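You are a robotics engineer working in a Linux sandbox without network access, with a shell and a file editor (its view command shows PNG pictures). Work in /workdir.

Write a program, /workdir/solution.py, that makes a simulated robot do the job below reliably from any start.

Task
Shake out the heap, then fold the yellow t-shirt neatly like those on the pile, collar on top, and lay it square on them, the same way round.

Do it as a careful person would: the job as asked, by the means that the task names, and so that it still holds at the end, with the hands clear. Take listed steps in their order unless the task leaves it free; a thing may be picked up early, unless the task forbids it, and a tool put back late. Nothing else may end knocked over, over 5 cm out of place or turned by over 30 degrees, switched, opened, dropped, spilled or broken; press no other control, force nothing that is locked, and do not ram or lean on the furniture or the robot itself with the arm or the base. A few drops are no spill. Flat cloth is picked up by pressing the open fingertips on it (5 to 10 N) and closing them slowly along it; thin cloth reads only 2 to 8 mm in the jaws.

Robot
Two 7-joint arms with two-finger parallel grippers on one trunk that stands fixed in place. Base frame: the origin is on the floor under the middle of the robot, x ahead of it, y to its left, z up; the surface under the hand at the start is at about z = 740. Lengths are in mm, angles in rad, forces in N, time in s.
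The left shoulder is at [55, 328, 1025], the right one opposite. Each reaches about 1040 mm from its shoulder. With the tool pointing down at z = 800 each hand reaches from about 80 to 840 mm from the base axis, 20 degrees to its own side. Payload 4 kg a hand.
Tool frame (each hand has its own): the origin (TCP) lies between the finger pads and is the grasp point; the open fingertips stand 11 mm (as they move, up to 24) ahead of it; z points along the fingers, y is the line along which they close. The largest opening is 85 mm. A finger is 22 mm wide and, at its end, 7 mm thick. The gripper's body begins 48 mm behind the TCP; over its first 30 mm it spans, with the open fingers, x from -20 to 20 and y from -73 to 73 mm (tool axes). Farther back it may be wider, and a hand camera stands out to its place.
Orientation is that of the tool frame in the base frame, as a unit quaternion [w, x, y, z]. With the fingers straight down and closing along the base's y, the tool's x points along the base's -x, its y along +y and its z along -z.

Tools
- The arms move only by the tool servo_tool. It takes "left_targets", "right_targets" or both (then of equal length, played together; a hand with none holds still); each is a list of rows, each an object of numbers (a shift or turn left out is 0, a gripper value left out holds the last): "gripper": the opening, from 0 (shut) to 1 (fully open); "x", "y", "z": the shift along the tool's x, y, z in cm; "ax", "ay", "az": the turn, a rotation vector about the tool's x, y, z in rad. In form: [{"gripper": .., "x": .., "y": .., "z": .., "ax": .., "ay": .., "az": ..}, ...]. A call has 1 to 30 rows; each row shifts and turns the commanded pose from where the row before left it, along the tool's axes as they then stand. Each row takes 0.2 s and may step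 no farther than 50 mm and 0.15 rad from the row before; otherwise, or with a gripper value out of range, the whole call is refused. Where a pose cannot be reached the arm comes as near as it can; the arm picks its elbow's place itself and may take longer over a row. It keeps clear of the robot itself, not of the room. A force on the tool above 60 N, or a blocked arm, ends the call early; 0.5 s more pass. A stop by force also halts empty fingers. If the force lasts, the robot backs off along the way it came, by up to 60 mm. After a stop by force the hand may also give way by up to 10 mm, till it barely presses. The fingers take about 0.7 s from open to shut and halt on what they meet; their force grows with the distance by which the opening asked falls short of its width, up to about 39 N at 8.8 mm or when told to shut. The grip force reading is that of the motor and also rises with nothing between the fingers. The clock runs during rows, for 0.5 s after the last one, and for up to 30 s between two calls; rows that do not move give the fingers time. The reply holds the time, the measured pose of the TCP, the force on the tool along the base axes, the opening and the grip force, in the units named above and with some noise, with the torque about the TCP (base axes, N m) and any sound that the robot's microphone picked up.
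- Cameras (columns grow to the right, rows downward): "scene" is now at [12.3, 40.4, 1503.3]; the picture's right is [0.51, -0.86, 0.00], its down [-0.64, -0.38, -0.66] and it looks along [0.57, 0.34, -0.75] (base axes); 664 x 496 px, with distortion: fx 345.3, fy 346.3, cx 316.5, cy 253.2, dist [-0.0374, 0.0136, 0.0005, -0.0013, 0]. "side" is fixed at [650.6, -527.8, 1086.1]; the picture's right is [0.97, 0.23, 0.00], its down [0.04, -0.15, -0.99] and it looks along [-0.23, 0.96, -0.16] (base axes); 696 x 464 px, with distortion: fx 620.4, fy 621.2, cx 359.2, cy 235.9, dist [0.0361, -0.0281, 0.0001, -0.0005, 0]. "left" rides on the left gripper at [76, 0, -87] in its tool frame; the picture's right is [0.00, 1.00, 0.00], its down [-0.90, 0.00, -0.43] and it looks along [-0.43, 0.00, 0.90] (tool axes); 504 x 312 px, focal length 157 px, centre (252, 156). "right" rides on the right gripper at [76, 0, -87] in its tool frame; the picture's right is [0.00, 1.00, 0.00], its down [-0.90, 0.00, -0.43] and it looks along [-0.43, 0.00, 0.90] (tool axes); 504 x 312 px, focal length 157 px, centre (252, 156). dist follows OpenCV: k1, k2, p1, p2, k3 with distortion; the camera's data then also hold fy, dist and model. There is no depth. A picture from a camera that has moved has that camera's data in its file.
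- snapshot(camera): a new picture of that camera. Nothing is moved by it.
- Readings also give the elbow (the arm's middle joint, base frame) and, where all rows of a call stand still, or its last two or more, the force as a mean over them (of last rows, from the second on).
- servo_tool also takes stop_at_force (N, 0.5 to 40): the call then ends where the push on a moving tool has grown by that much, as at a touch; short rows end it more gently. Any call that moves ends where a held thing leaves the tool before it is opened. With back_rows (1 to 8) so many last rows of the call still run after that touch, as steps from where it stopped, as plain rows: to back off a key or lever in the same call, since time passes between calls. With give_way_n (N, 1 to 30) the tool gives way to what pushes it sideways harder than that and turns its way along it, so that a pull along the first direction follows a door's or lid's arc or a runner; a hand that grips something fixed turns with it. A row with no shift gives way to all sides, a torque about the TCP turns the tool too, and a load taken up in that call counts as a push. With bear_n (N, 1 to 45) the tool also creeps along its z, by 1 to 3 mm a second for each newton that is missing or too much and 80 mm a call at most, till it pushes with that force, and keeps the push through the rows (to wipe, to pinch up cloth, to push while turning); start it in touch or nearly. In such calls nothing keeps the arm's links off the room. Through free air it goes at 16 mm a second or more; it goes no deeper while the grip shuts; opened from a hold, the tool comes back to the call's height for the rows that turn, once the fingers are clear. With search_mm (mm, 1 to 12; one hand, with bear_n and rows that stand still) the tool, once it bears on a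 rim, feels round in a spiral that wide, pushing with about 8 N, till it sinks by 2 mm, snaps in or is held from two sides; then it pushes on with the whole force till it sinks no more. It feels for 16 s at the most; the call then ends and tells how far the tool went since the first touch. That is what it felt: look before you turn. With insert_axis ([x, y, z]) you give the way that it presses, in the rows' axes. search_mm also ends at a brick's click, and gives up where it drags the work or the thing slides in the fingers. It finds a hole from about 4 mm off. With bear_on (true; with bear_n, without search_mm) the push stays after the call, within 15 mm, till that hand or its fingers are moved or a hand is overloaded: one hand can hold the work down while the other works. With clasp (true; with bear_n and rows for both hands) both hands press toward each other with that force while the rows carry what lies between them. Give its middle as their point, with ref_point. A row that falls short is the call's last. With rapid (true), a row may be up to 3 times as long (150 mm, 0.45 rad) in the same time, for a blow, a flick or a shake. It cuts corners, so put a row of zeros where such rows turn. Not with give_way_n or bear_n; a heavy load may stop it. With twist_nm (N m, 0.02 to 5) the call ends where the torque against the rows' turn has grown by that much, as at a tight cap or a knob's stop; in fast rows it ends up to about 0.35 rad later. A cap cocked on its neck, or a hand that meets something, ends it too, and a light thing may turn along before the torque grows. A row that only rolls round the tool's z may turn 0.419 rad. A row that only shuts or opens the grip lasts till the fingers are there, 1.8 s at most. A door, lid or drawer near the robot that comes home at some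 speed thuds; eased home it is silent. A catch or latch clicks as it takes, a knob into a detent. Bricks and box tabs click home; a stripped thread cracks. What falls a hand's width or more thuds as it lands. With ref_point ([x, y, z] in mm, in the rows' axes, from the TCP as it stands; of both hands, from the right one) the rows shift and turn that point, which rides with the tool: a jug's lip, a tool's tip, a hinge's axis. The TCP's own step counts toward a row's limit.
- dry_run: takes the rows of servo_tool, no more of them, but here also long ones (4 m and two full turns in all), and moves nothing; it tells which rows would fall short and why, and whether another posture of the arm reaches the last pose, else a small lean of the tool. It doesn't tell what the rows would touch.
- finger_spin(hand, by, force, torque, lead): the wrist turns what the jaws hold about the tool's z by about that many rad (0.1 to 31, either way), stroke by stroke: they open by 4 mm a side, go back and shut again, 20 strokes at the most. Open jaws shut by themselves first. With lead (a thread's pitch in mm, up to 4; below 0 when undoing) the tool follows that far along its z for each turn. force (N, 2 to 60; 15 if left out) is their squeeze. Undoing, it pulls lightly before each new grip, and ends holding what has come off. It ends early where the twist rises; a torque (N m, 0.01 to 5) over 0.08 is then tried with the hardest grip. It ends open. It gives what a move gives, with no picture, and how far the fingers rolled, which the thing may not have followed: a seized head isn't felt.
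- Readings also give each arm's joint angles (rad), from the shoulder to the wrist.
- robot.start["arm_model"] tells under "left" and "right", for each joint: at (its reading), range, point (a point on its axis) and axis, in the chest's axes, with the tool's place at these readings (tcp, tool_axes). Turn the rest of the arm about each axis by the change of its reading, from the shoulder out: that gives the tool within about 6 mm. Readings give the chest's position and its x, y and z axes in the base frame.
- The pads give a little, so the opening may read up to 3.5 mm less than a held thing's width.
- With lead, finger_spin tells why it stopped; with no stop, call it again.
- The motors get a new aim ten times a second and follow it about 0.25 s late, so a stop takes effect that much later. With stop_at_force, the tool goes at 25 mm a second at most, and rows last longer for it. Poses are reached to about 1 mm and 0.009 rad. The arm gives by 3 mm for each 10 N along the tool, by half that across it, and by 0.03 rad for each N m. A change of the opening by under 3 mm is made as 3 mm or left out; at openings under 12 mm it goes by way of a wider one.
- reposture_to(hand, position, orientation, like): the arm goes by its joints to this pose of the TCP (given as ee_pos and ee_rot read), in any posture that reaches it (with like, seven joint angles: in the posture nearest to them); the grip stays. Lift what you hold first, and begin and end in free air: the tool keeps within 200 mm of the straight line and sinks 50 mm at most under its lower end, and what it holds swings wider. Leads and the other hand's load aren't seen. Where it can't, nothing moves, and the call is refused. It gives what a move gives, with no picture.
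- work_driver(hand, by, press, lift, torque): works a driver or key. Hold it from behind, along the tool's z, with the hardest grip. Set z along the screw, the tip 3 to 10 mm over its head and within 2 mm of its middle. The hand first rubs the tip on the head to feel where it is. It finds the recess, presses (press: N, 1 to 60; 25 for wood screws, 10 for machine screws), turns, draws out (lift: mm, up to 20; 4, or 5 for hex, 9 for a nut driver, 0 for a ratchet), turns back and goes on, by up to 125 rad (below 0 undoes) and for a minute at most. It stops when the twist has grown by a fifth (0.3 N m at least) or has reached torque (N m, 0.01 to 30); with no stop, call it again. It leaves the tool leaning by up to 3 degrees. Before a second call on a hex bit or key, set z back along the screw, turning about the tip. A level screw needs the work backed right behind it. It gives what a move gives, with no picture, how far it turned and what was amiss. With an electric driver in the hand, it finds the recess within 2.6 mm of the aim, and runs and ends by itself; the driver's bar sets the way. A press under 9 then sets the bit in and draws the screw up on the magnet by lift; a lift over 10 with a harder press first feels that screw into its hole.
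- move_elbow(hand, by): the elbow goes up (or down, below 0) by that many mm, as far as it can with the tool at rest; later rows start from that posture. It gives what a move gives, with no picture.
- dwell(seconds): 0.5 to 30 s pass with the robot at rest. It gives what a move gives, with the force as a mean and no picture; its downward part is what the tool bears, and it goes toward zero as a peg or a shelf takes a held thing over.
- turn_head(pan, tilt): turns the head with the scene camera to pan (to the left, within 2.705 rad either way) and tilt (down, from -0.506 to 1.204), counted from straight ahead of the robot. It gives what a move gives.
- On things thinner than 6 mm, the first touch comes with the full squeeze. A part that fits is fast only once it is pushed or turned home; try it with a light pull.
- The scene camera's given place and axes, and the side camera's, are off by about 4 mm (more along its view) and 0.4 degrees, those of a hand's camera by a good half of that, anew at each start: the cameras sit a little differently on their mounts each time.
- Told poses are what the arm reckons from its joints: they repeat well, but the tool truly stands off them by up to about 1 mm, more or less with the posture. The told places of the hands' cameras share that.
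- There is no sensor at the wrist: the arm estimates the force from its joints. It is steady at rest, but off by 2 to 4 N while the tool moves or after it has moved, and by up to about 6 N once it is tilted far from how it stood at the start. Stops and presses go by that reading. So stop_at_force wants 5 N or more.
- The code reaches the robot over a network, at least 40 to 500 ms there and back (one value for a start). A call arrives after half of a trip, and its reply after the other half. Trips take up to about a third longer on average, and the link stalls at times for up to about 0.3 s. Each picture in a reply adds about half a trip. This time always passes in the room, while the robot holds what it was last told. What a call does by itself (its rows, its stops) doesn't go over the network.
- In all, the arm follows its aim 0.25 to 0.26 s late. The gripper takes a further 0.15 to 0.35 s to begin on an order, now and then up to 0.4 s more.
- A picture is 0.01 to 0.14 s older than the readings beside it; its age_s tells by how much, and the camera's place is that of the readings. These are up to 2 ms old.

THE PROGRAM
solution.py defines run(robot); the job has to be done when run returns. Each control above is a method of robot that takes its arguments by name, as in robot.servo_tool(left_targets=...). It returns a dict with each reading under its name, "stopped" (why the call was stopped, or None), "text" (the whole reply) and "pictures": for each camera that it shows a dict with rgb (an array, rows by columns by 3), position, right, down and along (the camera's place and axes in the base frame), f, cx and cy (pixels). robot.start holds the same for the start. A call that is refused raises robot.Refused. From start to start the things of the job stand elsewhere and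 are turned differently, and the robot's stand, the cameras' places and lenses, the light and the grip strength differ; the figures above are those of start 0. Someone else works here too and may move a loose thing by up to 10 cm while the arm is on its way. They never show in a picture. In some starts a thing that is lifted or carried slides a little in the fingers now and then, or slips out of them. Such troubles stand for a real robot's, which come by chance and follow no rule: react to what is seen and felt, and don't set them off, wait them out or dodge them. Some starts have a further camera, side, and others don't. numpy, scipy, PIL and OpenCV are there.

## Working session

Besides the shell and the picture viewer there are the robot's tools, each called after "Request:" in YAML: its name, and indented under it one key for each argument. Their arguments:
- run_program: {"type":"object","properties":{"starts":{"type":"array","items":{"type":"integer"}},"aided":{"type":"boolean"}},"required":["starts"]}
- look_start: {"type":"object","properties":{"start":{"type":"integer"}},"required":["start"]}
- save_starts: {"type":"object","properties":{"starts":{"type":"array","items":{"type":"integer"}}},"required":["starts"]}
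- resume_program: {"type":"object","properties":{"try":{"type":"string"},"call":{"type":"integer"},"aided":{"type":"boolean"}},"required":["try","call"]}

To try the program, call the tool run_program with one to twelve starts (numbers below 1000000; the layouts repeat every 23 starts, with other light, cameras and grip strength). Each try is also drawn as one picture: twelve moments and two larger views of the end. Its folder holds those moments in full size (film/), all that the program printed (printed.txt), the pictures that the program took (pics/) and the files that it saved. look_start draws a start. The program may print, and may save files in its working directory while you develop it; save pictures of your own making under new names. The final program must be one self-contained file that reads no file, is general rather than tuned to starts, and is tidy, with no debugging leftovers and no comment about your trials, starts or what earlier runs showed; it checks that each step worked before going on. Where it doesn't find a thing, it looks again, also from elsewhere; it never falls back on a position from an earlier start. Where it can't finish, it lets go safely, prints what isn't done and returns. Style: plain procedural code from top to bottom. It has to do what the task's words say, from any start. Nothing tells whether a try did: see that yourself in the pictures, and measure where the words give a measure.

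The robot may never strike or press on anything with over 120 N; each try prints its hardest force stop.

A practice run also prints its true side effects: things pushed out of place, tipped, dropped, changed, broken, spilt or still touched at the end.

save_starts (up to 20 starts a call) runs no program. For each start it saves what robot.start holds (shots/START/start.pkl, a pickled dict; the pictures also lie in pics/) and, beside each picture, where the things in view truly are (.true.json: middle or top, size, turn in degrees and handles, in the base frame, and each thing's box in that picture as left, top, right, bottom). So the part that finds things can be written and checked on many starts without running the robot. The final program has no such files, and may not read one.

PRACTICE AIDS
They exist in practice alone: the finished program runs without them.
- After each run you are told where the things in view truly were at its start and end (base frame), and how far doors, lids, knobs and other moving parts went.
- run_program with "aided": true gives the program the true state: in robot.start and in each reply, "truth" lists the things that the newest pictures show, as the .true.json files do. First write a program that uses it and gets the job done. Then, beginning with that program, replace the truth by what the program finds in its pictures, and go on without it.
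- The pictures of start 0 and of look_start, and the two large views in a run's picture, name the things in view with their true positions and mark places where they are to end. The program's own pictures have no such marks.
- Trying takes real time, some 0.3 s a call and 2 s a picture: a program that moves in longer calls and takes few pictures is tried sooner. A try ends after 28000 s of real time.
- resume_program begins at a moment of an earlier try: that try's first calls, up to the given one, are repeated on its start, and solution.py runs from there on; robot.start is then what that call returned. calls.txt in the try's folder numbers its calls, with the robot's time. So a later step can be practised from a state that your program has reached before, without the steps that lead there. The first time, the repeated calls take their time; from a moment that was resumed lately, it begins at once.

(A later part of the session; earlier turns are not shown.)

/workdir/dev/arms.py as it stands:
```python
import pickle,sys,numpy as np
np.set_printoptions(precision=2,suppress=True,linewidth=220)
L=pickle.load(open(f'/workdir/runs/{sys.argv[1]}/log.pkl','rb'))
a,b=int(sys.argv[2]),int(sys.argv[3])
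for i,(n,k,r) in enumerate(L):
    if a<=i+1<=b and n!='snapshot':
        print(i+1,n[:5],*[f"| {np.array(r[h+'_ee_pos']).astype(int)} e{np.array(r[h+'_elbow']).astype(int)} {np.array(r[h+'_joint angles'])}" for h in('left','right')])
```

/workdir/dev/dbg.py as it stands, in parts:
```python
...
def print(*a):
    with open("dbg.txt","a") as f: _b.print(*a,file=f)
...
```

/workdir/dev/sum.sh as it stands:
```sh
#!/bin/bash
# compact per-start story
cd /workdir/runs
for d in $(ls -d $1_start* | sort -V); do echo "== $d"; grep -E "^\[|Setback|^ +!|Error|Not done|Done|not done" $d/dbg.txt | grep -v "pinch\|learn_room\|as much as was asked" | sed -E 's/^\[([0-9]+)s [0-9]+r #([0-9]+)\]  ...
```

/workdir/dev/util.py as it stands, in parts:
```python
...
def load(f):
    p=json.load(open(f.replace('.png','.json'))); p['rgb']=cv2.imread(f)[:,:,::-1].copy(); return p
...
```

Request:
run_program:
  starts: [2,3,7,8,10,11,13,14,15,16,17,18]
  aided: true

```text
start 2: the program ran to its end; ended at 145 s after 50 calls; force stops 0; side effects: tee is still touched; picture: runs/018_start2/film.png
truly, at the start (base frame, mm): yellow t-shirt middle [691.0, 346.0, 772.0], its own corners (two of the hem, then the upper outer ends) [[685.0, 425.0, 741.0], [695.0, 353.0, 741.0], [594.0, 294.0, 741.0], [767.0, 403.0, 741.0]], the middle of its top edge [671.0, 262.0, 745.0], 20% lying open
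truly, at the end (base frame, mm): yellow t-shirt middle [602.0, -167.0, 998.0], its own corners (two of the hem, then the upper outer ends) [[729.0, -175.0, 1221.0], [442.0, -141.0, 1189.0], [418.0, -129.0, 869.0], [768.0, -159.0, 882.0]], the middle of its top edge [619.0, -161.0, 798.0], 14% lying open

start 3: the program ran to its end; ended at 124 s after 50 calls; force stops 0; side effects: tee is still touched; picture: runs/018_start3/film.png
truly, at the start (base frame, mm): yellow t-shirt middle [593.0, 250.0, 772.0], its own corners (two of the hem, then the upper outer ends) [[611.0, 327.0, 741.0], [598.0, 255.0, 741.0], [485.0, 229.0, 741.0], [682.0, 281.0, 741.0]], the middle of its top edge [548.0, 175.0, 745.0], 21% lying open
truly, at the end (base frame, mm): yellow t-shirt middle [508.0, -174.0, 1002.0], its own corners (two of the hem, then the upper outer ends) [[662.0, -177.0, 1219.0], [362.0, -148.0, 1204.0], [344.0, -148.0, 884.0], [682.0, -144.0, 875.0]], the middle of its top edge [507.0, -167.0, 802.0], 13% lying open

start 7: the program ran to its end; ended at 323 s after 111 calls; force stops 0; side effects: tee is still touched; picture: runs/018_start7/film.png
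truly, at the start (base frame, mm): yellow t-shirt middle [614.0, 305.0, 772.0], its own corners (two of the hem, then the upper outer ends) [[642.0, 379.0, 741.0], [620.0, 310.0, 741.0], [504.0, 299.0, 741.0], [707.0, 325.0, 741.0]], the middle of its top edge [560.0, 237.0, 745.0], 20% lying open
truly, at the end (base frame, mm): yellow t-shirt middle [516.0, 8.0, 1115.0], its own corners (two of the hem, then the upper outer ends) [[507.0, 159.0, 895.0], [506.0, -143.0, 925.0], [516.0, -148.0, 1232.0], [508.0, 216.0, 1244.0]], the middle of its top edge [569.0, -16.0, 1185.0], 20% lying open

start 8: the program ran to its end; ended at 125 s after 50 calls; force stops 0; side effects: tee is still touched; picture: runs/018_start8/film.png
truly, at the start (base frame, mm): yellow t-shirt middle [659.0, 254.0, 772.0], its own corners (two of the hem, then the upper outer ends) [[678.0, 331.0, 741.0], [664.0, 259.0, 741.0], [550.0, 235.0, 741.0], [749.0, 283.0, 741.0]], the middle of its top edge [613.0, 180.0, 745.0], 21% lying open
truly, at the end (base frame, mm): yellow t-shirt middle [526.0, -175.0, 995.0], its own corners (two of the hem, then the upper outer ends) [[659.0, -179.0, 1217.0], [362.0, -140.0, 1201.0], [359.0, -122.0, 856.0], [693.0, -153.0, 880.0]], the middle of its top edge [546.0, -177.0, 796.0], 15% lying open

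start 10: the program ran to its end; ended at 124 s after 50 calls; force stops 0; side effects: tee is still touched; picture: runs/018_start10/film.png
truly, at the start (base frame, mm): yellow t-shirt middle [658.0, 287.0, 772.0], its own corners (two of the hem, then the upper outer ends) [[681.0, 363.0, 741.0], [663.0, 292.0, 741.0], [548.0, 275.0, 741.0], [749.0, 312.0, 741.0]], the middle of its top edge [607.0, 216.0, 745.0], 20% lying open
truly, at the end (base frame, mm): yellow t-shirt middle [538.0, -70.0, 1006.0], its own corners (two of the hem, then the upper outer ends) [[703.0, -68.0, 1220.0], [396.0, -15.0, 1216.0], [351.0, -50.0, 881.0], [720.0, -75.0, 873.0]], the middle of its top edge [530.0, -84.0, 805.0], 21% lying open

start 11: the program ran to its end; ended at 122 s after 50 calls; force stops 0; side effects: tee is still touched; picture: runs/018_start11/film.png
truly, at the start (base frame, mm): yellow t-shirt middle [680.0, 273.0, 772.0], its own corners (two of the hem, then the upper outer ends) [[685.0, 352.0, 741.0], [684.0, 279.0, 741.0], [576.0, 236.0, 741.0], [763.0, 318.0, 741.0]], the middle of its top edge [647.0, 193.0, 745.0], 20% lying open
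truly, at the end (base frame, mm): yellow t-shirt middle [513.0, -172.0, 992.0], its own corners (two of the hem, then the upper outer ends) [[660.0, -179.0, 1214.0], [356.0, -156.0, 1197.0], [353.0, -127.0, 872.0], [706.0, -162.0, 871.0]], the middle of its top edge [517.0, -164.0, 791.0], 13% lying open

start 13: the program ran to its end; ended at 132 s after 50 calls; force stops 0; side effects: tee is still touched; picture: runs/018_start13/film.png
truly, at the start (base frame, mm): yellow t-shirt middle [617.0, 309.0, 772.0], its own corners (two of the hem, then the upper outer ends) [[594.0, 385.0, 741.0], [619.0, 317.0, 741.0], [532.0, 238.0, 741.0], [679.0, 380.0, 741.0]], the middle of its top edge [614.0, 222.0, 745.0], 21% lying open
truly, at the end (base frame, mm): yellow t-shirt middle [519.0, -171.0, 987.0], its own corners (two of the hem, then the upper outer ends) [[654.0, -165.0, 1222.0], [368.0, -150.0, 1195.0], [372.0, -152.0, 866.0], [684.0, -149.0, 863.0]], the middle of its top edge [521.0, -178.0, 784.0], 19% lying open

start 14: the program ran to its end; ended at 264 s after 96 calls; force stops 0; side effects: none; picture: runs/018_start14/film.png
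truly, at the start (base frame, mm): yellow t-shirt middle [606.0, 396.0, 772.0], its own corners (two of the hem, then the upper outer ends) [[589.0, 473.0, 741.0], [608.0, 403.0, 741.0], [516.0, 332.0, 741.0], [673.0, 462.0, 741.0]], the middle of its top edge [596.0, 309.0, 745.0], 21% lying open
truly, at the end (base frame, mm): yellow t-shirt middle [372.0, -400.0, 794.0], its own corners (two of the hem, then the upper outer ends) [[433.0, -296.0, 784.0], [467.0, -420.0, 792.0], [381.0, -351.0, 793.0], [423.0, -416.0, 801.0]], the middle of its top edge [472.0, -347.0, 784.0], 29% lying open; folded yellow t-shirt middle [402.0, -406.0, 771.0], turned -71.0 degrees; folded yellow t-shirt middle [411.0, -396.0, 750.0], turned -73.0 degrees

start 15: the program ran to its end; ended at 120 s after 50 calls; force stops 0; side effects: tee is still touched; picture: runs/018_start15/film.png
truly, at the start (base frame, mm): yellow t-shirt middle [594.0, 282.0, 772.0], its own corners (two of the hem, then the upper outer ends) [[598.0, 361.0, 741.0], [598.0, 288.0, 741.0], [491.0, 243.0, 741.0], [676.0, 329.0, 741.0]], the middle of its top edge [563.0, 201.0, 745.0], 20% lying open
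truly, at the end (base frame, mm): yellow t-shirt middle [515.0, -172.0, 988.0], its own corners (two of the hem, then the upper outer ends) [[662.0, -172.0, 1216.0], [363.0, -146.0, 1191.0], [357.0, -151.0, 870.0], [678.0, -145.0, 870.0]], the middle of its top edge [517.0, -167.0, 788.0], 15% lying open

start 16: the program ran to its end; ended at 323 s after 128 calls; force stops 0; side effects: tee is still touched; picture: runs/018_start16/film.png
truly, at the start (base frame, mm): yellow t-shirt middle [533.0, 343.0, 772.0], its own corners (two of the hem, then the upper outer ends) [[541.0, 422.0, 741.0], [537.0, 349.0, 741.0], [427.0, 309.0, 741.0], [617.0, 385.0, 741.0]], the middle of its top edge [497.0, 264.0, 745.0], 20% lying open
truly, at the end (base frame, mm): yellow t-shirt middle [486.0, -180.0, 969.0], its own corners (two of the hem, then the upper outer ends) [[646.0, -170.0, 1173.0], [359.0, -153.0, 1188.0], [332.0, -160.0, 858.0], [639.0, -216.0, 826.0]], the middle of its top edge [462.0, -187.0, 771.0], 16% lying open

start 17: the program ran to its end; ended at 165 s after 69 calls; force stops 0; side effects: none; picture: runs/018_start17/film.png
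truly, at the start (base frame, mm): yellow t-shirt middle [570.0, 289.0, 772.0], its own corners (two of the hem, then the upper outer ends) [[599.0, 363.0, 741.0], [576.0, 294.0, 741.0], [460.0, 285.0, 741.0], [663.0, 308.0, 741.0]], the middle of its top edge [515.0, 223.0, 745.0], 20% lying open
truly, at the end (base frame, mm): yellow t-shirt middle [506.0, 63.0, 745.0], its own corners (two of the hem, then the upper outer ends) [[667.0, 288.0, 752.0], [351.0, 286.0, 742.0], [322.0, -16.0, 741.0], [676.0, -24.0, 741.0]], the middle of its top edge [504.0, -136.0, 742.0], 92% lying open; yellow filament spool middle [880.0, 351.0, 830.0], turned -105.0 degrees; black filament spool middle [880.0, 355.0, 770.0], turned -65.0 degrees

start 18: the program ran to its end; ended at 145 s after 50 calls; force stops 0; side effects: tee is still touched; picture: runs/018_start18/film.png
truly, at the start (base frame, mm): yellow t-shirt middle [625.0, 264.0, 772.0], its own corners (two of the hem, then the upper outer ends) [[604.0, 341.0, 741.0], [627.0, 271.0, 741.0], [538.0, 195.0, 741.0], [689.0, 333.0, 741.0]], the middle of its top edge [620.0, 177.0, 745.0], 21% lying open
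truly, at the end (base frame, mm): yellow t-shirt middle [487.0, -10.0, 1008.0], its own corners (two of the hem, then the upper outer ends) [[652.0, -16.0, 1226.0], [358.0, 29.0, 1226.0], [332.0, 34.0, 899.0], [673.0, -11.0, 870.0]], the middle of its top edge [468.0, -10.0, 810.0], 17% lying open
```

```bash
cd /workdir/runs; ../dev/sum.sh 018; tail -qn1 018*/dbg.txt | sed 's/.*max elbow/max elbow/' | tr '\n' ';'
```

```text
== 018_start2
open_heap@55#22 lay_strip@66#25 spread@95#32 lay_by_hem@122#43 ! 49 servo_tool ['left hand OOR: row 15 (row 15: the arm would meet the other arm; short by 7.0 mm and 0.035 rad)'] Setback: the left hand fell short of its goal let_go@143#49 ! 50 servo_tool ['left hand OOR: row 1 (row 1: the arm would meet the other arm; short by 23.0 mm and 0.0 rad)'] raise Setback(f"the {hand} hand fell short of its goal") <run_path>.Setback: the left hand fell short of its goal raise Setback(f"the {hand} hand fell short of its goal") <run_path>.Setback: the left hand fell short of its goal 
== 018_start3
open_heap@47#22 lay_strip@56#25 spread@83#32 lay_by_hem@106#43 ! 49 servo_tool ['left hand OOR: row 16 (row 16: the arm would meet the other arm; short by 20.0 mm and 0.087 rad)'] Setback: the left hand fell short of its goal let_go@123#49 ! 50 servo_tool ['left hand OOR: row 1 (row 1: the arm would meet the other arm; short by 14.0 mm and 0.0 rad)'] raise Setback(f"the {hand} hand fell short of its goal") <run_path>.Setback: the left hand fell short of its goal raise Setback(f"the {hand} hand fell short of its goal") <run_path>.Setback: the left hand fell short of its goal 
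== 018_start7
open_heap@54#22 lay_strip@64#25 lay_strip@97#34 spread@123#41 spread@160#54 lay_by_hem@186#65 lay_by_hem@216#76 open_heap@249#87 lay_strip@258#90 spread@285#97 spread@316#110 
== 018_start8
open_heap@47#22 lay_strip@55#25 spread@82#32 lay_by_hem@107#43 ! 49 servo_tool ['left hand OOR: row 16 (row 16: the arm would meet the other arm; short by 24.0 mm and 0.087 rad)'] Setback: the left hand fell short of its goal let_go@124#49 ! 50 servo_tool ['left hand OOR: row 1 (row 1: the arm would meet the other arm; short by 23.0 mm and 0.0 rad)'] raise Setback(f"the {hand} hand fell short of its goal") <run_path>.Setback: the left hand fell short of its goal raise Setback(f"the {hand} hand fell short of its goal") <run_path>.Setback: the left hand fell short of its goal 
== 018_start10
open_heap@48#22 lay_strip@57#25 spread@81#32 lay_by_hem@104#43 ! 49 servo_tool ['left hand OOR: row 15 (row 15: the arm would meet the other arm; short by 4.0 mm and 0.017 rad)'] Setback: the left hand fell short of its goal let_go@122#49 ! 50 servo_tool ['right hand OOR: row 4 (row 4: the arm would meet the other arm; short by 18.0 mm and 0.035 rad)'] raise Setback(f"the {hand} hand fell short of its goal") <run_path>.Setback: the left hand fell short of its goal raise Setback(f"the {hand} hand fell short of its goal") <run_path>.Setback: the left hand fell short of its goal 
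== 018_start11
open_heap@45#22 lay_strip@54#25 spread@79#32 lay_by_hem@103#43 ! 49 servo_tool ['left hand OOR: row 16 (row 16: the arm would meet the other arm; short by 20.0 mm and 0.087 rad)'] Setback: the left hand fell short of its goal let_go@121#49 ! 50 servo_tool ['left hand OOR: row 1 (row 1: the arm would meet the other arm; short by 24.0 mm and 0.0 rad)'] raise Setback(f"the {hand} hand fell short of its goal") <run_path>.Setback: the left hand fell short of its goal raise Setback(f"the {hand} hand fell short of its goal") <run_path>.Setback: the left hand fell short of its goal 
== 018_start13
open_heap@50#22 lay_strip@60#25 spread@87#32 lay_by_hem@112#43 ! 49 servo_tool ['left hand OOR: row 16 (row 16: the arm would meet the other arm; short by 28.0 mm and 0.122 rad)'] Setback: the left hand fell short of its goal let_go@131#49 ! 50 servo_tool ['left hand OOR: row 1 (row 1: the arm would meet the other arm; short by 23.0 mm and 0.0 rad)'] raise Setback(f"the {hand} hand fell short of its goal") <run_path>.Setback: the left hand fell short of its goal raise Setback(f"the {hand} hand fell short of its goal") <run_path>.Setback: the left hand fell short of its goal 
== 018_start14
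open_heap@52#22 lay_strip@62#25 spread@89#32 lay_by_hem@114#43 smooth_sleeves@143#54 fold_side@153#58 fold_side@171#65 fold_in_half@186#72 lay_on_pile@207#80 carry@222#83 let_go@235#87 
== 018_start15
open_heap@45#22 lay_strip@54#25 spread@80#32 lay_by_hem@103#43 ! 49 servo_tool ['left hand OOR: row 16 (row 16: the arm would meet the other arm; short by 27.0 mm and 0.105 rad)'] Setback: the left hand fell short of its goal let_go@119#49 ! 50 servo_tool ['left hand OOR: row 1 (row 1: the arm would meet the other arm; short by 21.0 mm and 0.0 rad)'] raise Setback(f"the {hand} hand fell short of its goal") <run_path>.Setback: the left hand fell short of its goal raise Setback(f"the {hand} hand fell short of its goal") <run_path>.Setback: the left hand fell short of its goal 
== 018_start16
open_heap@46#22 lay_strip@56#25 spread@81#32 spread@109#45 lay_by_hem@135#56 ! 62 servo_tool ['left hand OOR: row 16 (row 16: the arm would meet the other arm; short by 19.0 mm and 0.07 rad)'] lay_by_hem@161#67 open_heap@189#78 lay_strip@195#81 spread@223#88 lay_by_hem@247#99 lay_by_hem@273#110 Setback: the fingers did not get hold of the cloth let_go@285#114 lay_by_hem@304#122 ! 128 servo_tool ['left hand OOR: row 16 (row 16: the arm would meet the other arm; short by 26.0 mm and 0.105 rad)'] Setback: the left hand fell short of its goal let_go@323#128 
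== 018_start17
open_heap@46#22 lay_strip@55#25 spread@80#32 spread@110#45 lay_by_hem@133#56 ! 62 servo_tool ['left hand OOR: row 16 (row 16: the arm would meet the other arm; short by 18.0 mm and 0.07 rad)'] lay_by_hem@158#67 ! 68 servo_tool ['the left upper arm leant on something, up to 65 N', 'hardest press of base, trunk or arm so far: 63 N', 'stopped in row 10 (left hand): the arm was bloc Setback: stopped in row 10 (left hand): the arm was blocked (upper arm on something outside) let_go@162#68 ! 69 servo_tool ['the left upper arm leant on something, up to 59 N', 'hardest press of base, trunk or arm so far: 63 N', 'stopped in row 5 (left hand): the arm was block raise Setback(now["stopped"]) <run_path>.Setback: stopped in row 10 (left hand): the arm was blocked (upper arm on something outside) raise Setback(now["stopped"]) <run_path>.Setback: stopped in row 5 (left hand): the arm was blocked (upper arm on something outside) 
== 018_start18
open_heap@55#22 lay_strip@67#25 spread@97#32 lay_by_hem@122#43 ! 49 servo_tool ['left hand OOR: row 15 (row 15: the arm would meet the other arm; short by 4.0 mm and 0.017 rad)'] Setback: the left hand fell short of its goal let_go@142#49 ! 50 servo_tool ['right hand OOR: row 5 (row 5: the arm would meet the other arm; short by 17.0 mm and 0.035 rad)'] raise Setback(f"the {hand} hand fell short of its goal") <run_path>.Setback: the left hand fell short of its goal raise Setback(f"the {hand} hand fell short of its goal") <run_path>.Setback: the left hand fell short of its goal 
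max elbow y 376.9 real 815;max elbow y 380.2 real 750;max elbow y 378.0 real 798;max elbow y 387.2 real 1505;max elbow y 399.2 real 780;max elbow y 441.0 real 1893;max elbow y 409.1 real 1219;max elbow y 385.9 real 821;max elbow y 369.9 real 859;max elbow y 395.0 real 720;max elbow y 350.1 real 1991;max elbow y 391.9 real 727;
```

```bash
cd /workdir/dev; python3 arms.py 018_start17 57 69 | cut -c1-190; cat > fit.py <<'E'
import pickle,glob,numpy as np,sys
from scipy.spatial.transform import Rotation as Rot
np.set_printoptions(precision=2,suppress=True,linewidth=200)
S0=pickle.load(open('/workdir/shots/0/start.pkl','rb'))
M={h:{k:np.array(v,float) for k,v in S0['arm_model'][h].items()} for h in('left','right')}
CH=np.array(S0['chest position'])
def skew(a): return np.array([[0,-a[2],a[1]],[a[2],0,-a[0]],[-a[1],a[0],0]])
for m in M.values():
    m['axis']/=np.linalg.norm(m['axis'],axis=1)[:,None]; m['K']=[skew(a) for a in m['axis']]; m['K2']=[k@k for k in m['K']]
I=np.eye(3)
def fk(h,q):
    m=M[h]; R=I; t=np.zeros(3); P=np.zeros((7,3)); A=np.zeros((7,3))
    d=q-m['at']; s=np.sin(d); c=1-np.cos(d)
    for i in range(7):
        p=m['point'][i]; P[i]=R@p+t; A[i]=R@m['axis'][i]
        Ri=I+s[i]*m['K'][i]+c[i]*m['K2'][i]; t=t+R@(p-Ri@p); R=R@Ri
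    p=R@m['tcp']+t
    J=np.vstack([np.cross(A,p-P).T/1000,A.T])
    return p+CH,R@m['tool_axes'].T,J,P+CH
def rv(R):
    v=np.array([R[2,1]-R[1,2],R[0,2]-R[2,0],R[1,0]-R[0,1]])/2; s=np.linalg.norm(v)
    return v*(np.arctan2(s,(np.trace(R)-1)/2)/s) if s>1e-9 else v
def sim(h,q,rows,W=np.ones(7),post=None,sub=2):
    q=np.array(q,float); p,R,_,_=fk(h,q); out=[]
    for r in rows:
        sh=np.array([r.get(k,0) for k in 'xyz'])*10; tv=np.array([r.get(k,0) for k in('ax','ay','az')])
        dR=Rot.from_rotvec(tv/sub).as_matrix(); dp=R@sh/sub
        for _ in range(sub):
            p=p+dp; R=R@dR
            for it in range(2):
                a,b,J,P=fk(h,q); e=np.r_[(p-a)/1000,rv(R@b.T)]
                Jp=(W[:,None]*J.T)@np.linalg.inv((J*W)@J.T+1e-5*np.eye(6))
                dq=Jp@e
                if post is not None and it==0: g=post(q); dq+=g-Jp@(J@g)
                q=q+dq
        out.append(q)
    return np.array(out)
def data(pats):
    D=[]
    for pat in pats:
      for d in sorted(glob.glob(f'/workdir/runs/{pat}')):
        L=pickle.load(open(d+'/log.pkl','rb')); prev=None
        for i,(n,k,r) in enumerate(L):
            if n=='snapshot': continue
            if n=='servo_tool' and prev and i>2 and not r['stopped'] and 'out of reach' not in r['text']:
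                for h in('left','right'):
                    if h+'_targets' in k: D.append((d[-11:],i+1,h,np.array(prev[h+'_joint angles']),k[h+'_targets'],np.array(r[h+'_joint angles'])))
            prev=r
    return D
if __name__=='__main__':
    D=data(['018_start14','013_start1'])
    for d,i,h,q0,rows,q1 in D:
        Q=sim(h,q0,rows); e=fk(h,Q[-1])[3][3]-fk(h,q1)[3][3]
        if np.linalg.norm(e)>15: print(d,i,h,len(rows),'err',e.round(),'q3',q0[2],Q[-1][2].round(2),q1[2],'q',q1)
    print(len(D))
E
python3 fit.py
```

```text
57 servo | [670 151 763] e[ 423  271 1227] [ 0.17  1.07 -0.26  1.04  0.27  1.05  0.93] | [ 671 -129  763] e[ 432 -278 1214] [ 0.15  1.11 -0.41  1.    0.42  1.09  0.82]
58 servo | [646 149 773] e[ 411  275 1249] [ 0.17  1.01 -0.27  1.16  0.27  1.    0.92] | [ 645 -128  774] e[ 420 -285 1238] [ 0.14  1.04 -0.42  1.12  0.41  1.05  0.79]
59 servo | [ 499  189 1301] e[ 103  328 1443] [ 0.15  0.11 -0.36  1.04  0.27  1.55  0.93] | [ 500  -88 1302] e[ 163 -293 1431] [ 0.39  0.27 -0.49  0.86  0.49  1.68  0.67]
60 servo | [ 499  189 1301] e[ 100  330 1444] [ 0.15  0.1  -0.35  1.05  0.26  1.54  0.93] | [ 499  -88 1301] e[ 164 -294 1431] [ 0.38  0.27 -0.52  0.86  0.5   1.67  0.67]
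62 servo | [ 371 -151 1203] e[ 195  242 1414] [ 0.61  0.4  -0.39  0.99 -0.12  1.38 -1.09] | [ 643 -170 1200] e[ 319 -227 1339] [ 0.4   0.73 -0.56  0.5   1.01  1.91  2.56]
63 servo | [367 235 769] e[ 284  287 1378] [ 0.21  0.58 -0.1   2.27  0.18  0.3  -0.68] | [643 229 768] e[ 398  -93 1110] [ 0.63  1.38 -0.75  0.48  0.81  1.1   1.97]
64 servo | [367 290 854] e[ 195  342 1422] [-0.06  0.33 -0.22  2.22  0.13  0.6  -0.46] | [640 281 852] e[ 377  -84 1151] [ 0.68  1.28 -0.73  0.5   0.81  1.03  1.91]
65 servo | [ 511  235 1022] e[ 242  379 1401] [-0.23  0.47 -0.68  1.43  0.3   1.35  1.1 ] | [ 508 -135 1021] e[ 268 -330 1390] [ 0.03  0.53 -0.64  1.34  0.32  1.37  0.9 ]
68 servo | [596 255 915] e[ 337  409 1330] [-0.25  0.77 -0.74  1.35  0.54  1.21  1.9 ] | [419 118 903] e[ 279 -134 1324] [ 0.75  0.78 -0.3   1.19  0.23  1.22 -0.57]
69 servo | [594 273 945] e[ 321  408 1346] [-0.27  0.71 -0.7   1.32  0.47  1.26  2.01] | [418  83 935] e[ 267 -165 1351] [ 0.69  0.69 -0.31  1.26  0.22  1.24 -0.53]
018_start14 63 right 5 err [ 21. -32. -10.] q3 0.777 -0.52 -0.222 q [ 0.26  0.57 -0.22  1.17  0.12  1.41  1.11]
018_start14 75 left 20 err [-22. -21.  -8.] q3 0.461 0.62 0.255 q [ 0.85  1.27  0.26  0.5   0.05  1.38 -0.88]
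018_start14 77 right 3 err [-4. 13. 18.] q3 -1.197 -1.37 -1.429 q [-1.06  0.98 -1.43  1.92  0.53  0.83  2.75]
/013_start1 54 right 10 err [-11.  13. -12.] q3 -0.251 0.84 0.778 q [ 1.27  0.87  0.78  2.32  0.35 -0.43  0.41]
/013_start1 56 left 6 err [ -5. -33.  -7.] q3 0.599 0.56 0.283 q [ 0.46  0.5   0.28  1.29 -0.13  1.37  1.39]
/013_start1 68 left 20 err [-22. -20. -15.] q3 0.466 0.62 0.248 q [ 0.95  1.26  0.25  0.53  0.05  1.29 -0.91]
/013_start1 68 right 20 err [ 6. 42. 45.] q3 -0.298 -0.85 -1.04 q [-0.82  1.13 -1.04  2.04  0.68  0.37  2.69]
189
```

```bash
cd /workdir/dev && wc -l src.py && sed -n 1,420p src.py
```

```text
864 src.py
"""Shake out a heaped t-shirt, fold it like those on the pile and lay it on them.

Lengths are in mm, angles in rad. A waypoint is (fingertip point, tool rotation, opening);
None, or an entry left out, keeps what was there before.
"""
import cv2
import numpy as np
from scipy import ndimage
from scipy.spatial.transform import Rotation

PI = np.pi
HANDS = ("left", "right")
SIDE = {"left": 1, "right": -1}
OTHER = {"left": "right", "right": "left"}
UP = np.array([0.0, 0.0, 1.0])

# The robot.
SHOULDER = {"left": np.array([60.0, 330.0, 1025.0]), "right": np.array([60.0, -330.0, 1025.0])}
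PARKING = {"left": np.array([470.0, 310.0, 1050.0]), "right": np.array([470.0, -400.0, 1050.0])}
EASY_ELBOW = {"left": 0.3, "right": -0.3}
UPPER_ARM, FOREARM, WRIST_TO_TIP = 421.0, 314.0, 334.0
TCP_TO_TIP = 24.0
FULL_OPENING = 85.0
EMPTY_OPENING = 0.7
CAMERA_OUT, CAMERA_BACK = 76.0, 111.0
FINGER_ROW = 165

# The garment, lying flat, and how much of an edge the jaws take.
HEM_WIDTH, SHIRT_LENGTH, SLEEVE_SPAN = 315.0, 425.0, 470.0
BITE = 27.0
FOLD_LOSS = 10.0

# The map onto which pictures are laid.
CELL = 2.0
GRID = np.stack(np.meshgrid(np.arange(100, 1100, CELL), np.arange(-900, 700, CELL), indexing="ij"), -1)

now = {}
room = {}


class Setback(Exception):
    """A step did not work; the shirt has to be looked at anew."""


# ---------------------------------------------------------------- geometry

def unit(v):
    return np.asarray(v, float) / max(np.linalg.norm(v), 1e-9)


def heading(angle):
    return np.array([np.cos(angle), np.sin(angle)])


def angle_of(v):
    return float(np.arctan2(v[1], v[0]))


def wrap(angle):
    return (angle + PI) % (2 * PI) - PI


def left_of(v):
    return np.array([-v[1], v[0]])


def above(xy, height):
    return np.array([xy[0], xy[1], room["table"] + height])


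def turned(rotvec):
    return Rotation.from_rotvec(rotvec).as_matrix()


def pointing_down(yaw):
    """Fingers straight down, the camera side of the hand toward yaw."""
    c, s = np.cos(yaw), np.sin(yaw)
    return np.array([[c, s, 0.0], [s, -c, 0.0], [0.0, 0.0, -1.0]])


def tilted(R, toward, angle):
    """R with the fingertips swung toward a level direction."""
    return turned(angle * np.array([toward[1], -toward[0], 0.0])) @ R


def finger_drop(R, opening):
    """How far the lowest finger corner stands under the point where the shut tips meet."""
    retreat = 56.7 - np.sqrt(57.0 ** 2 - (opening / 2 - 6) ** 2)
    return (opening / 2 + 7) * abs(R[2, 1]) + 11 * abs(R[2, 0]) - retreat * abs(R[2, 2])


def reach_fault(hand, point, R):
    """1 where the wrist would be too far out or bent too much, -1 where too near, else 0."""
    wrist = point - SHOULDER[hand] - WRIST_TO_TIP * R[:, 2]
    span, level = np.linalg.norm(wrist), np.linalg.norm(wrist[:2])
    if span > 712:
        return 1
    if span < 290:
        return -1
    pitch = np.arctan2(level, wrist[2]) + np.arccos((FOREARM ** 2 + span ** 2 - UPPER_ARM ** 2) / (2 * FOREARM * span))
    forearm = np.append(np.sin(pitch) * unit(wrist[:2]), np.cos(pitch))
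    return int(forearm @ R[:, 2] < np.cos(1.85))


def within_reach(hand, point, R):
    """R, leant no more than the arm needs to bring the fingertips to point."""
    fault = reach_fault(hand, point, R)
    if not fault:
        return R
    straight = unit(point - SHOULDER[hand])
    axis = unit(np.cross(R[:, 2], straight))
    bad, good = 0.0, np.arccos(min(R[:, 2] @ straight, 1.0)) if fault > 0 else -1.0
    for _ in range(10):
        lean = (bad + good) / 2
        if reach_fault(hand, point, turned(axis * lean) @ R) == fault:
            bad = lean
        else:
            good = lean
    return turned(axis * good) @ R


# ---------------------------------------------------------------- moving

def rotation(hand):
    w, x, y, z = now[hand + "_ee_rot"]
    return Rotation.from_quat([x, y, z, w]).as_matrix()


def tip(hand):
    return np.array(now[hand + "_ee_pos"], float) + TCP_TO_TIP * rotation(hand)[:, 2]


def holds(hand):
    return EMPTY_OPENING < now[hand + "_opening"] < 17


def step_between(a, b):
    """Shift of the TCP and turn from pose a to pose b, in the tool axes of a."""
    shift = (b[0] - TCP_TO_TIP * b[1][:, 2]) - (a[0] - TCP_TO_TIP * a[1][:, 2])
    return a[1].T @ shift, Rotation.from_matrix(a[1].T @ b[1]).as_rotvec()


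def leg_poses(hand, start, waypoint, count):
    point, R, opening = (tuple(waypoint) + (None, None, None))[:3]
    point = start[0] if point is None else np.asarray(point, float)
    R = within_reach(hand, point, start[1] if R is None else R)
    turn = Rotation.from_matrix(start[1].T @ R).as_rotvec()
    poses = []
    for part in np.arange(1, count + 1) / count:
        between = start[0] + part * (point - start[0])
        poses.append((between, within_reach(hand, between, start[1] @ turned(part * turn)), opening))
    return poses


def plan(ways, step, turn):
    """Cut the hands' waypoints into equally many poses, no more than step and turn apart."""
    paths = {hand: [(tip(hand), rotation(hand), None)] for hand in ways}
    for waypoints in zip(*ways.values()):
        count = 1
        while True:
            legs = {hand: leg_poses(hand, paths[hand][-1], w, count) for hand, w in zip(ways, waypoints)}
            steps = [step_between(a, b) for hand, leg in legs.items() for a, b in zip(paths[hand][-1:] + leg, leg)]
            excess = max(max(np.linalg.norm(s) / step, np.linalg.norm(t) / turn) for s, t in steps)
            if excess <= 1:
                break
            if count > 200:
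                raise Setback("there is no smooth way for the arms")
            count = max(count + 1, int(count * min(excess, 3)))
        for hand, leg in legs.items():
            paths[hand] += leg
    return {hand: path[1:] for hand, path in paths.items()}


def rows_for(hand, poses):
    rows, last = [], (tip(hand), rotation(hand))
    for pose in poses:
        shift, turn = step_between(last, pose)
        row = dict(zip(("x", "y", "z", "ax", "ay", "az"), map(float, np.append(shift / 10, turn))))
        if pose[2] is not None:
            row["gripper"] = float(pose[2] / FULL_OPENING)
        rows.append(row)
        last = pose
    return rows


def move(robot, ways, step=45.0, turn=0.13, **options):
    """Take the hands through their waypoints together, and check that they got there."""
    paths = plan(ways, step, turn)
    for first in range(0, max(map(len, paths.values())), 30):
        part = {hand: path[first:first + 30] for hand, path in paths.items()}
        now.update(robot.servo_tool(**{hand + "_targets": rows_for(hand, part[hand]) for hand in part}, **options))
        if now["stopped"] and "stop_at_force" in options:
            return
        if now["stopped"]:
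            raise Setback(now["stopped"])
        for hand in part:
            if np.linalg.norm(tip(hand) - part[hand][-1][0]) > 20:
                raise Setback(f"the {hand} hand fell short of its goal")


def settle_arm(robot, hand, point, yaw=None, elbow=None):
    """Go by the joints to point, the camera side of the hand toward yaw and the elbow swung inward by elbow."""
    yaw = -SIDE[hand] * PI / 2 if yaw is None else yaw
    elbow = EASY_ELBOW[hand] if elbow is None else elbow
    swing = -SIDE[hand] * angle_of(point - SHOULDER[hand])
    posture = [swing + 0.6 * elbow, 0.45, elbow, 1.4, -0.45 * elbow, 1.4, -SIDE[hand] * yaw - swing + 0.4 * elbow]
    x, y, z, w = Rotation.from_matrix(pointing_down(yaw)).as_quat()
    now.update(robot.reposture_to(hand=hand, position=(point + TCP_TO_TIP * UP).tolist(), orientation=[w, x, y, z], like=posture))


def settle_arms(robot):
    """Park both hands with the arms in their easy posture, whatever posture they have come into."""
    for hand in HANDS if tip("left")[1] + tip("right")[1] > 0 else HANDS[::-1]:
        clear = PARKING[hand].copy()
        clear[1] = SIDE[hand] * max(SIDE[hand] * clear[1], SIDE[hand] * tip(OTHER[hand])[1] + 280)
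        settle_arm(robot, hand, clear)


def park(robot, hands=HANDS):
    """Take hands out of each other's way and out of the head camera's view of the table."""
    move(robot, {hand: [(PARKING[hand], pointing_down(-SIDE[hand] * PI / 2))] for hand in hands})


def pair_way(stations, half, grips):
    """Waypoints of two hands that hold an edge between them.

    A station is (middle xy, height, the direction that the pair faces, level vector by which
    the fingers tilt); grips are the hands' rotations for a pair that faces along x.
    """
    ways = {hand: [] for hand in HANDS}
    for middle, height, facing, tilt in stations:
        for hand in HANDS:
            point = above(middle + SIDE[hand] * half * left_of(heading(facing)), height)
            ways[hand].append((point, tilted(turned(facing * UP) @ grips[hand], tilt, 1.0)))
    return ways


def pair_now():
    """Middle, half distance and facing of the two hands."""
    across = (tip("left") - tip("right"))[:2]
    return (tip("left") + tip("right"))[:2] / 2, np.linalg.norm(across) / 2, wrap(angle_of(across) - PI / 2)


def height_at(robot, spot, at_most):
    """The z at which the right hand's fingertips meet what lies at spot."""
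    move(robot, {"right": [(above(spot, at_most + 100), None, 0), (above(spot, at_most),)]})
    move(robot, {"right": [(above(spot, -20),)]}, step=4, stop_at_force=6)
    if not now["stopped"]:
        raise Setback("the fingers felt no surface")
    z = tip("right")[2]
    move(robot, {"right": [(tip("right") + 100 * UP,), (tip("right") + 120 * UP, None, 50)]})
    return z


def pinch(robot, spots, clearance=0.7, bite=BITE):
    """Pinch up edges of the cloth; spots gives each hand (point of the edge, way into the cloth, rotation).

    One finger presses on the cloth and stays there, the other comes along the table toward it.
    """
    opening = bite + 19
    for height in (clearance, clearance - 1.5):
        down, shut = {}, {}
        for hand, (edge, inward, R) in spots.items():
            R = within_reach(hand, above(edge - 10 * inward, height), R)
            start = above(edge + (bite - opening / 2) * inward, height)
            travel = np.append(inward, 0) * opening / 2
            low = start + finger_drop(R, opening) * UP
            down[hand] = [(low + gap * UP, R, opening) for gap in (70, 14, 4, 0)]
            shut[hand] = [(start + gone * travel + finger_drop(R, (1 - gone) * opening) * UP, R, left * opening)
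                          for left, gone in ((0.75, 0.1), (0.5, 0.25), (0.28, 0.48), (0, 0.7), (0, 0.9), (0, 1))]
            shut[hand] += [(shut[hand][-1][0] + gap * UP,) for gap in (2, 12)]
        move(robot, down)
        move(robot, shut)
        spots = {hand: spot for hand, spot in spots.items() if not holds(hand)}
        if not spots:
            return
    raise Setback("the fingers did not get hold of the cloth")


def release(robot, strokes, length=35.0):
    """Open the fingers, stroke the edge that they held flat the given way, and lift them."""
    ways = {}
    for hand, way in strokes.items():
        here, way = tip(hand), np.append(way, 0)
        ways[hand] = [(here + 2 * way, None, 20), (here + 4 * way,), (here + 6 * way,), (here + length / 2 * way + 2 * UP,),
                      (here + length * way + 6 * UP,), (here + (length + 5) * way + 85 * UP,)]
    move(robot, ways)


def shake(robot, hands, across, drop=90.0):
    """Jerk the hanging shirt down and up, then to and fro."""
    sideways = 45 * np.append(across, 0)
    offsets = [-drop * UP, 0 * UP] * (2 if drop else 0) + [sideways, -sideways, sideways, 0 * UP]
    move(robot, {hand: [(tip(hand) + offset, rotation(hand)) for offset in offsets for _ in range(2)] for hand in hands},
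         step=140, turn=0.42, rapid=True)


def withdraw(robot):
    """Open the hands and lift them away, each toward its own side."""
    ways = {}
    for hand in HANDS:
        here = tip(hand)
        away = np.array([0.0, SIDE[hand] * (here[1] < 330), 0.0])
        clear = above(here + 45 * away, max(here[2] - room["table"] + 40, 150))
        ways[hand] = [(here + away, None, 45), (here + 2 * (UP + away),), (here + 5 * (UP + away),),
                      (here + 25 * (UP + away),), (clear,)]
    move(robot, ways)


def let_go(robot):
    """Put down on the table whatever is held, and park the open hands."""
    holding = [hand for hand in HANDS if holds(hand)]
    if holding:
        held = np.mean([tip(hand) for hand in holding], axis=0)
        together = HANDS if len(holding) == 2 or np.linalg.norm(tip("left") - tip("right")) < 350 else holding
        shift, height = np.append(room["middle"] - held[:2], 0), held[2] - room["table"]
        if height > 45:
            move(robot, {hand: [(tip(hand) + 30 * UP,), (tip(hand) + 30 * UP + shift,), (above(tip(hand) + shift, 45),)]
                         for hand in together})
    withdraw(robot)
    settle_arms(robot)


# ---------------------------------------------------------------- seeing

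def pixels_of(picture, points):
    ray = points - np.asarray(picture["position"])
    depth = np.maximum(ray @ np.asarray(picture["along"]), 1e-3)
    x, y = ray @ np.asarray(picture["right"]) / depth, ray @ np.asarray(picture["down"]) / depth
    if picture.get("dist") is not None:
        k1, k2, p1, p2, k3 = picture["dist"]
        r = np.minimum(x * x + y * y, 3)
        scale = 1 + k1 * r + k2 * r ** 2 + k3 * r ** 3
        x, y = x * scale + 2 * p1 * x * y + p2 * (r + 2 * x * x), y * scale + p1 * (r + 2 * y * y) + 2 * p2 * x * y
    return picture["f"] * x + picture["cx"], picture.get("fy", picture["f"]) * y + picture["cy"]


def take(robot, camera):
    picture = dict(robot.snapshot(camera=camera)["pictures"][camera])
    picture["rgb"] = np.ascontiguousarray(picture["rgb"][:FINGER_ROW] if camera in HANDS else picture["rgb"])
    return picture


def top_view(pictures, height):
    """The pictures laid on a level plane, each cell from the nearest camera that sees it."""
    points = np.dstack([GRID, np.full(GRID.shape[:2], room["table"] + height)])
    colours, nearest = np.zeros(points.shape, np.float32), np.full(GRID.shape[:2], np.inf)
    for picture in pictures:
        col, row = (np.clip(a, -9, 9999).astype(np.float32) for a in pixels_of(picture, points))
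        rows, cols = picture["rgb"].shape[:2]
        distance = np.linalg.norm(points - picture["position"], axis=2)
        better = (col > 1) & (col < cols - 2) & (row > 1) & (row < rows - 2) & (distance < nearest)
        colours[better] = cv2.remap(picture["rgb"].astype(np.float32), col - 0.5, row - 0.5, cv2.INTER_LINEAR)[better]
        nearest[better] = distance[better]
    return colours


def yellow_in(colours):
    colours = cv2.GaussianBlur(colours, (0, 0), 0.8)
    red, green, blue = np.moveaxis(colours, 2, 0)
    yellow = (np.minimum(red, green) - blue > 0.15 * (red + green + blue + 15)) & (red > 0.85 * green)
    return ndimage.binary_opening(yellow, iterations=2)


def patches_in(yellow):
    """The yellow patches, largest first, with their cells, outline and the print that they enclose."""
    labels, _ = ndimage.label(ndimage.binary_fill_holes(ndimage.binary_closing(yellow, iterations=2)))
    patches = []
    for label in np.flatnonzero(np.bincount(labels.ravel())[1:] * CELL ** 2 > 2500) + 1:
        mask = labels == label
        rim = max(cv2.findContours(mask.astype(np.uint8), cv2.RETR_EXTERNAL, cv2.CHAIN_APPROX_NONE)[0], key=len)[:, 0]
        cells = GRID[mask]
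        patches.append({"mask": mask, "cells": cells, "outline": GRID[rim[:, 1], rim[:, 0]], "print": mask & ~yellow,
                        "area": len(cells) * CELL ** 2, "middle": cells.mean(0)})
    return sorted(patches, key=lambda patch: -patch["area"])


def covered(patch, points):
    """The share of points that lie on the patch."""
    index = np.round((points.reshape(-1, 2) - GRID[0, 0]) / CELL).astype(int)
    index = np.clip(index, 0, np.array(GRID.shape[:2]) - 1)
    return patch["mask"][index[:, 0], index[:, 1]].mean()


def emblem_of(patch):
    """Middle of the emblem on the chest, or None where it doesn't show."""
    solid = ndimage.binary_opening(ndimage.binary_fill_holes(ndimage.binary_closing(patch["print"])), iterations=9)
    return GRID[solid].mean(0) if solid.sum() * CELL ** 2 > 1200 else None


def lettering_side(colours, patch, emblem):
    """The way from the emblem to the dark lettering under it."""
    red = colours[..., 0]
    dark = np.maximum(1 - red / np.maximum(ndimage.grey_closing(red, size=9), 1) - 0.15, 0)
    distance = np.linalg.norm(GRID - emblem, axis=2)
    ring = (distance > 50) & (distance < 78) & ndimage.binary_erosion(patch["mask"], iterations=4)
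    return unit(dark[ring] ** 2 @ (GRID[ring] - emblem))


def box_of(patch, roughly):
    """The rectangle round a patch; its "along" is the axis nearest to roughly."""
    turn = np.radians(cv2.minAreaRect(patch["outline"].astype(np.float32))[2])
    along = max((heading(turn + k * PI / 2) for k in range(4)), key=lambda axis: axis @ roughly)
    axes = np.array([along, left_of(along)])
    low, high = np.percentile(patch["cells"] @ axes.T, [0.2, 99.8], axis=0)
    length, width = high - low + CELL
    return {"middle": (low + high) / 2 @ axes, "along": along, "length": length, "width": width,
            "fill": patch["area"] / (length * width)}


def look_down(robot, spots, height=370.0):
    """Pictures from the hand cameras, each held over its spot."""
    ways = {}
    for hand, (x, y) in spots.items():
        point = above([np.clip(x, 330, 650), min(y + SIDE[hand] * CAMERA_OUT, 360)], height - CAMERA_BACK)
        ways[hand] = [(point, pointing_down(-SIDE[hand] * PI / 2))]
    move(robot, ways)
    return [take(robot, hand) for hand in spots]
```

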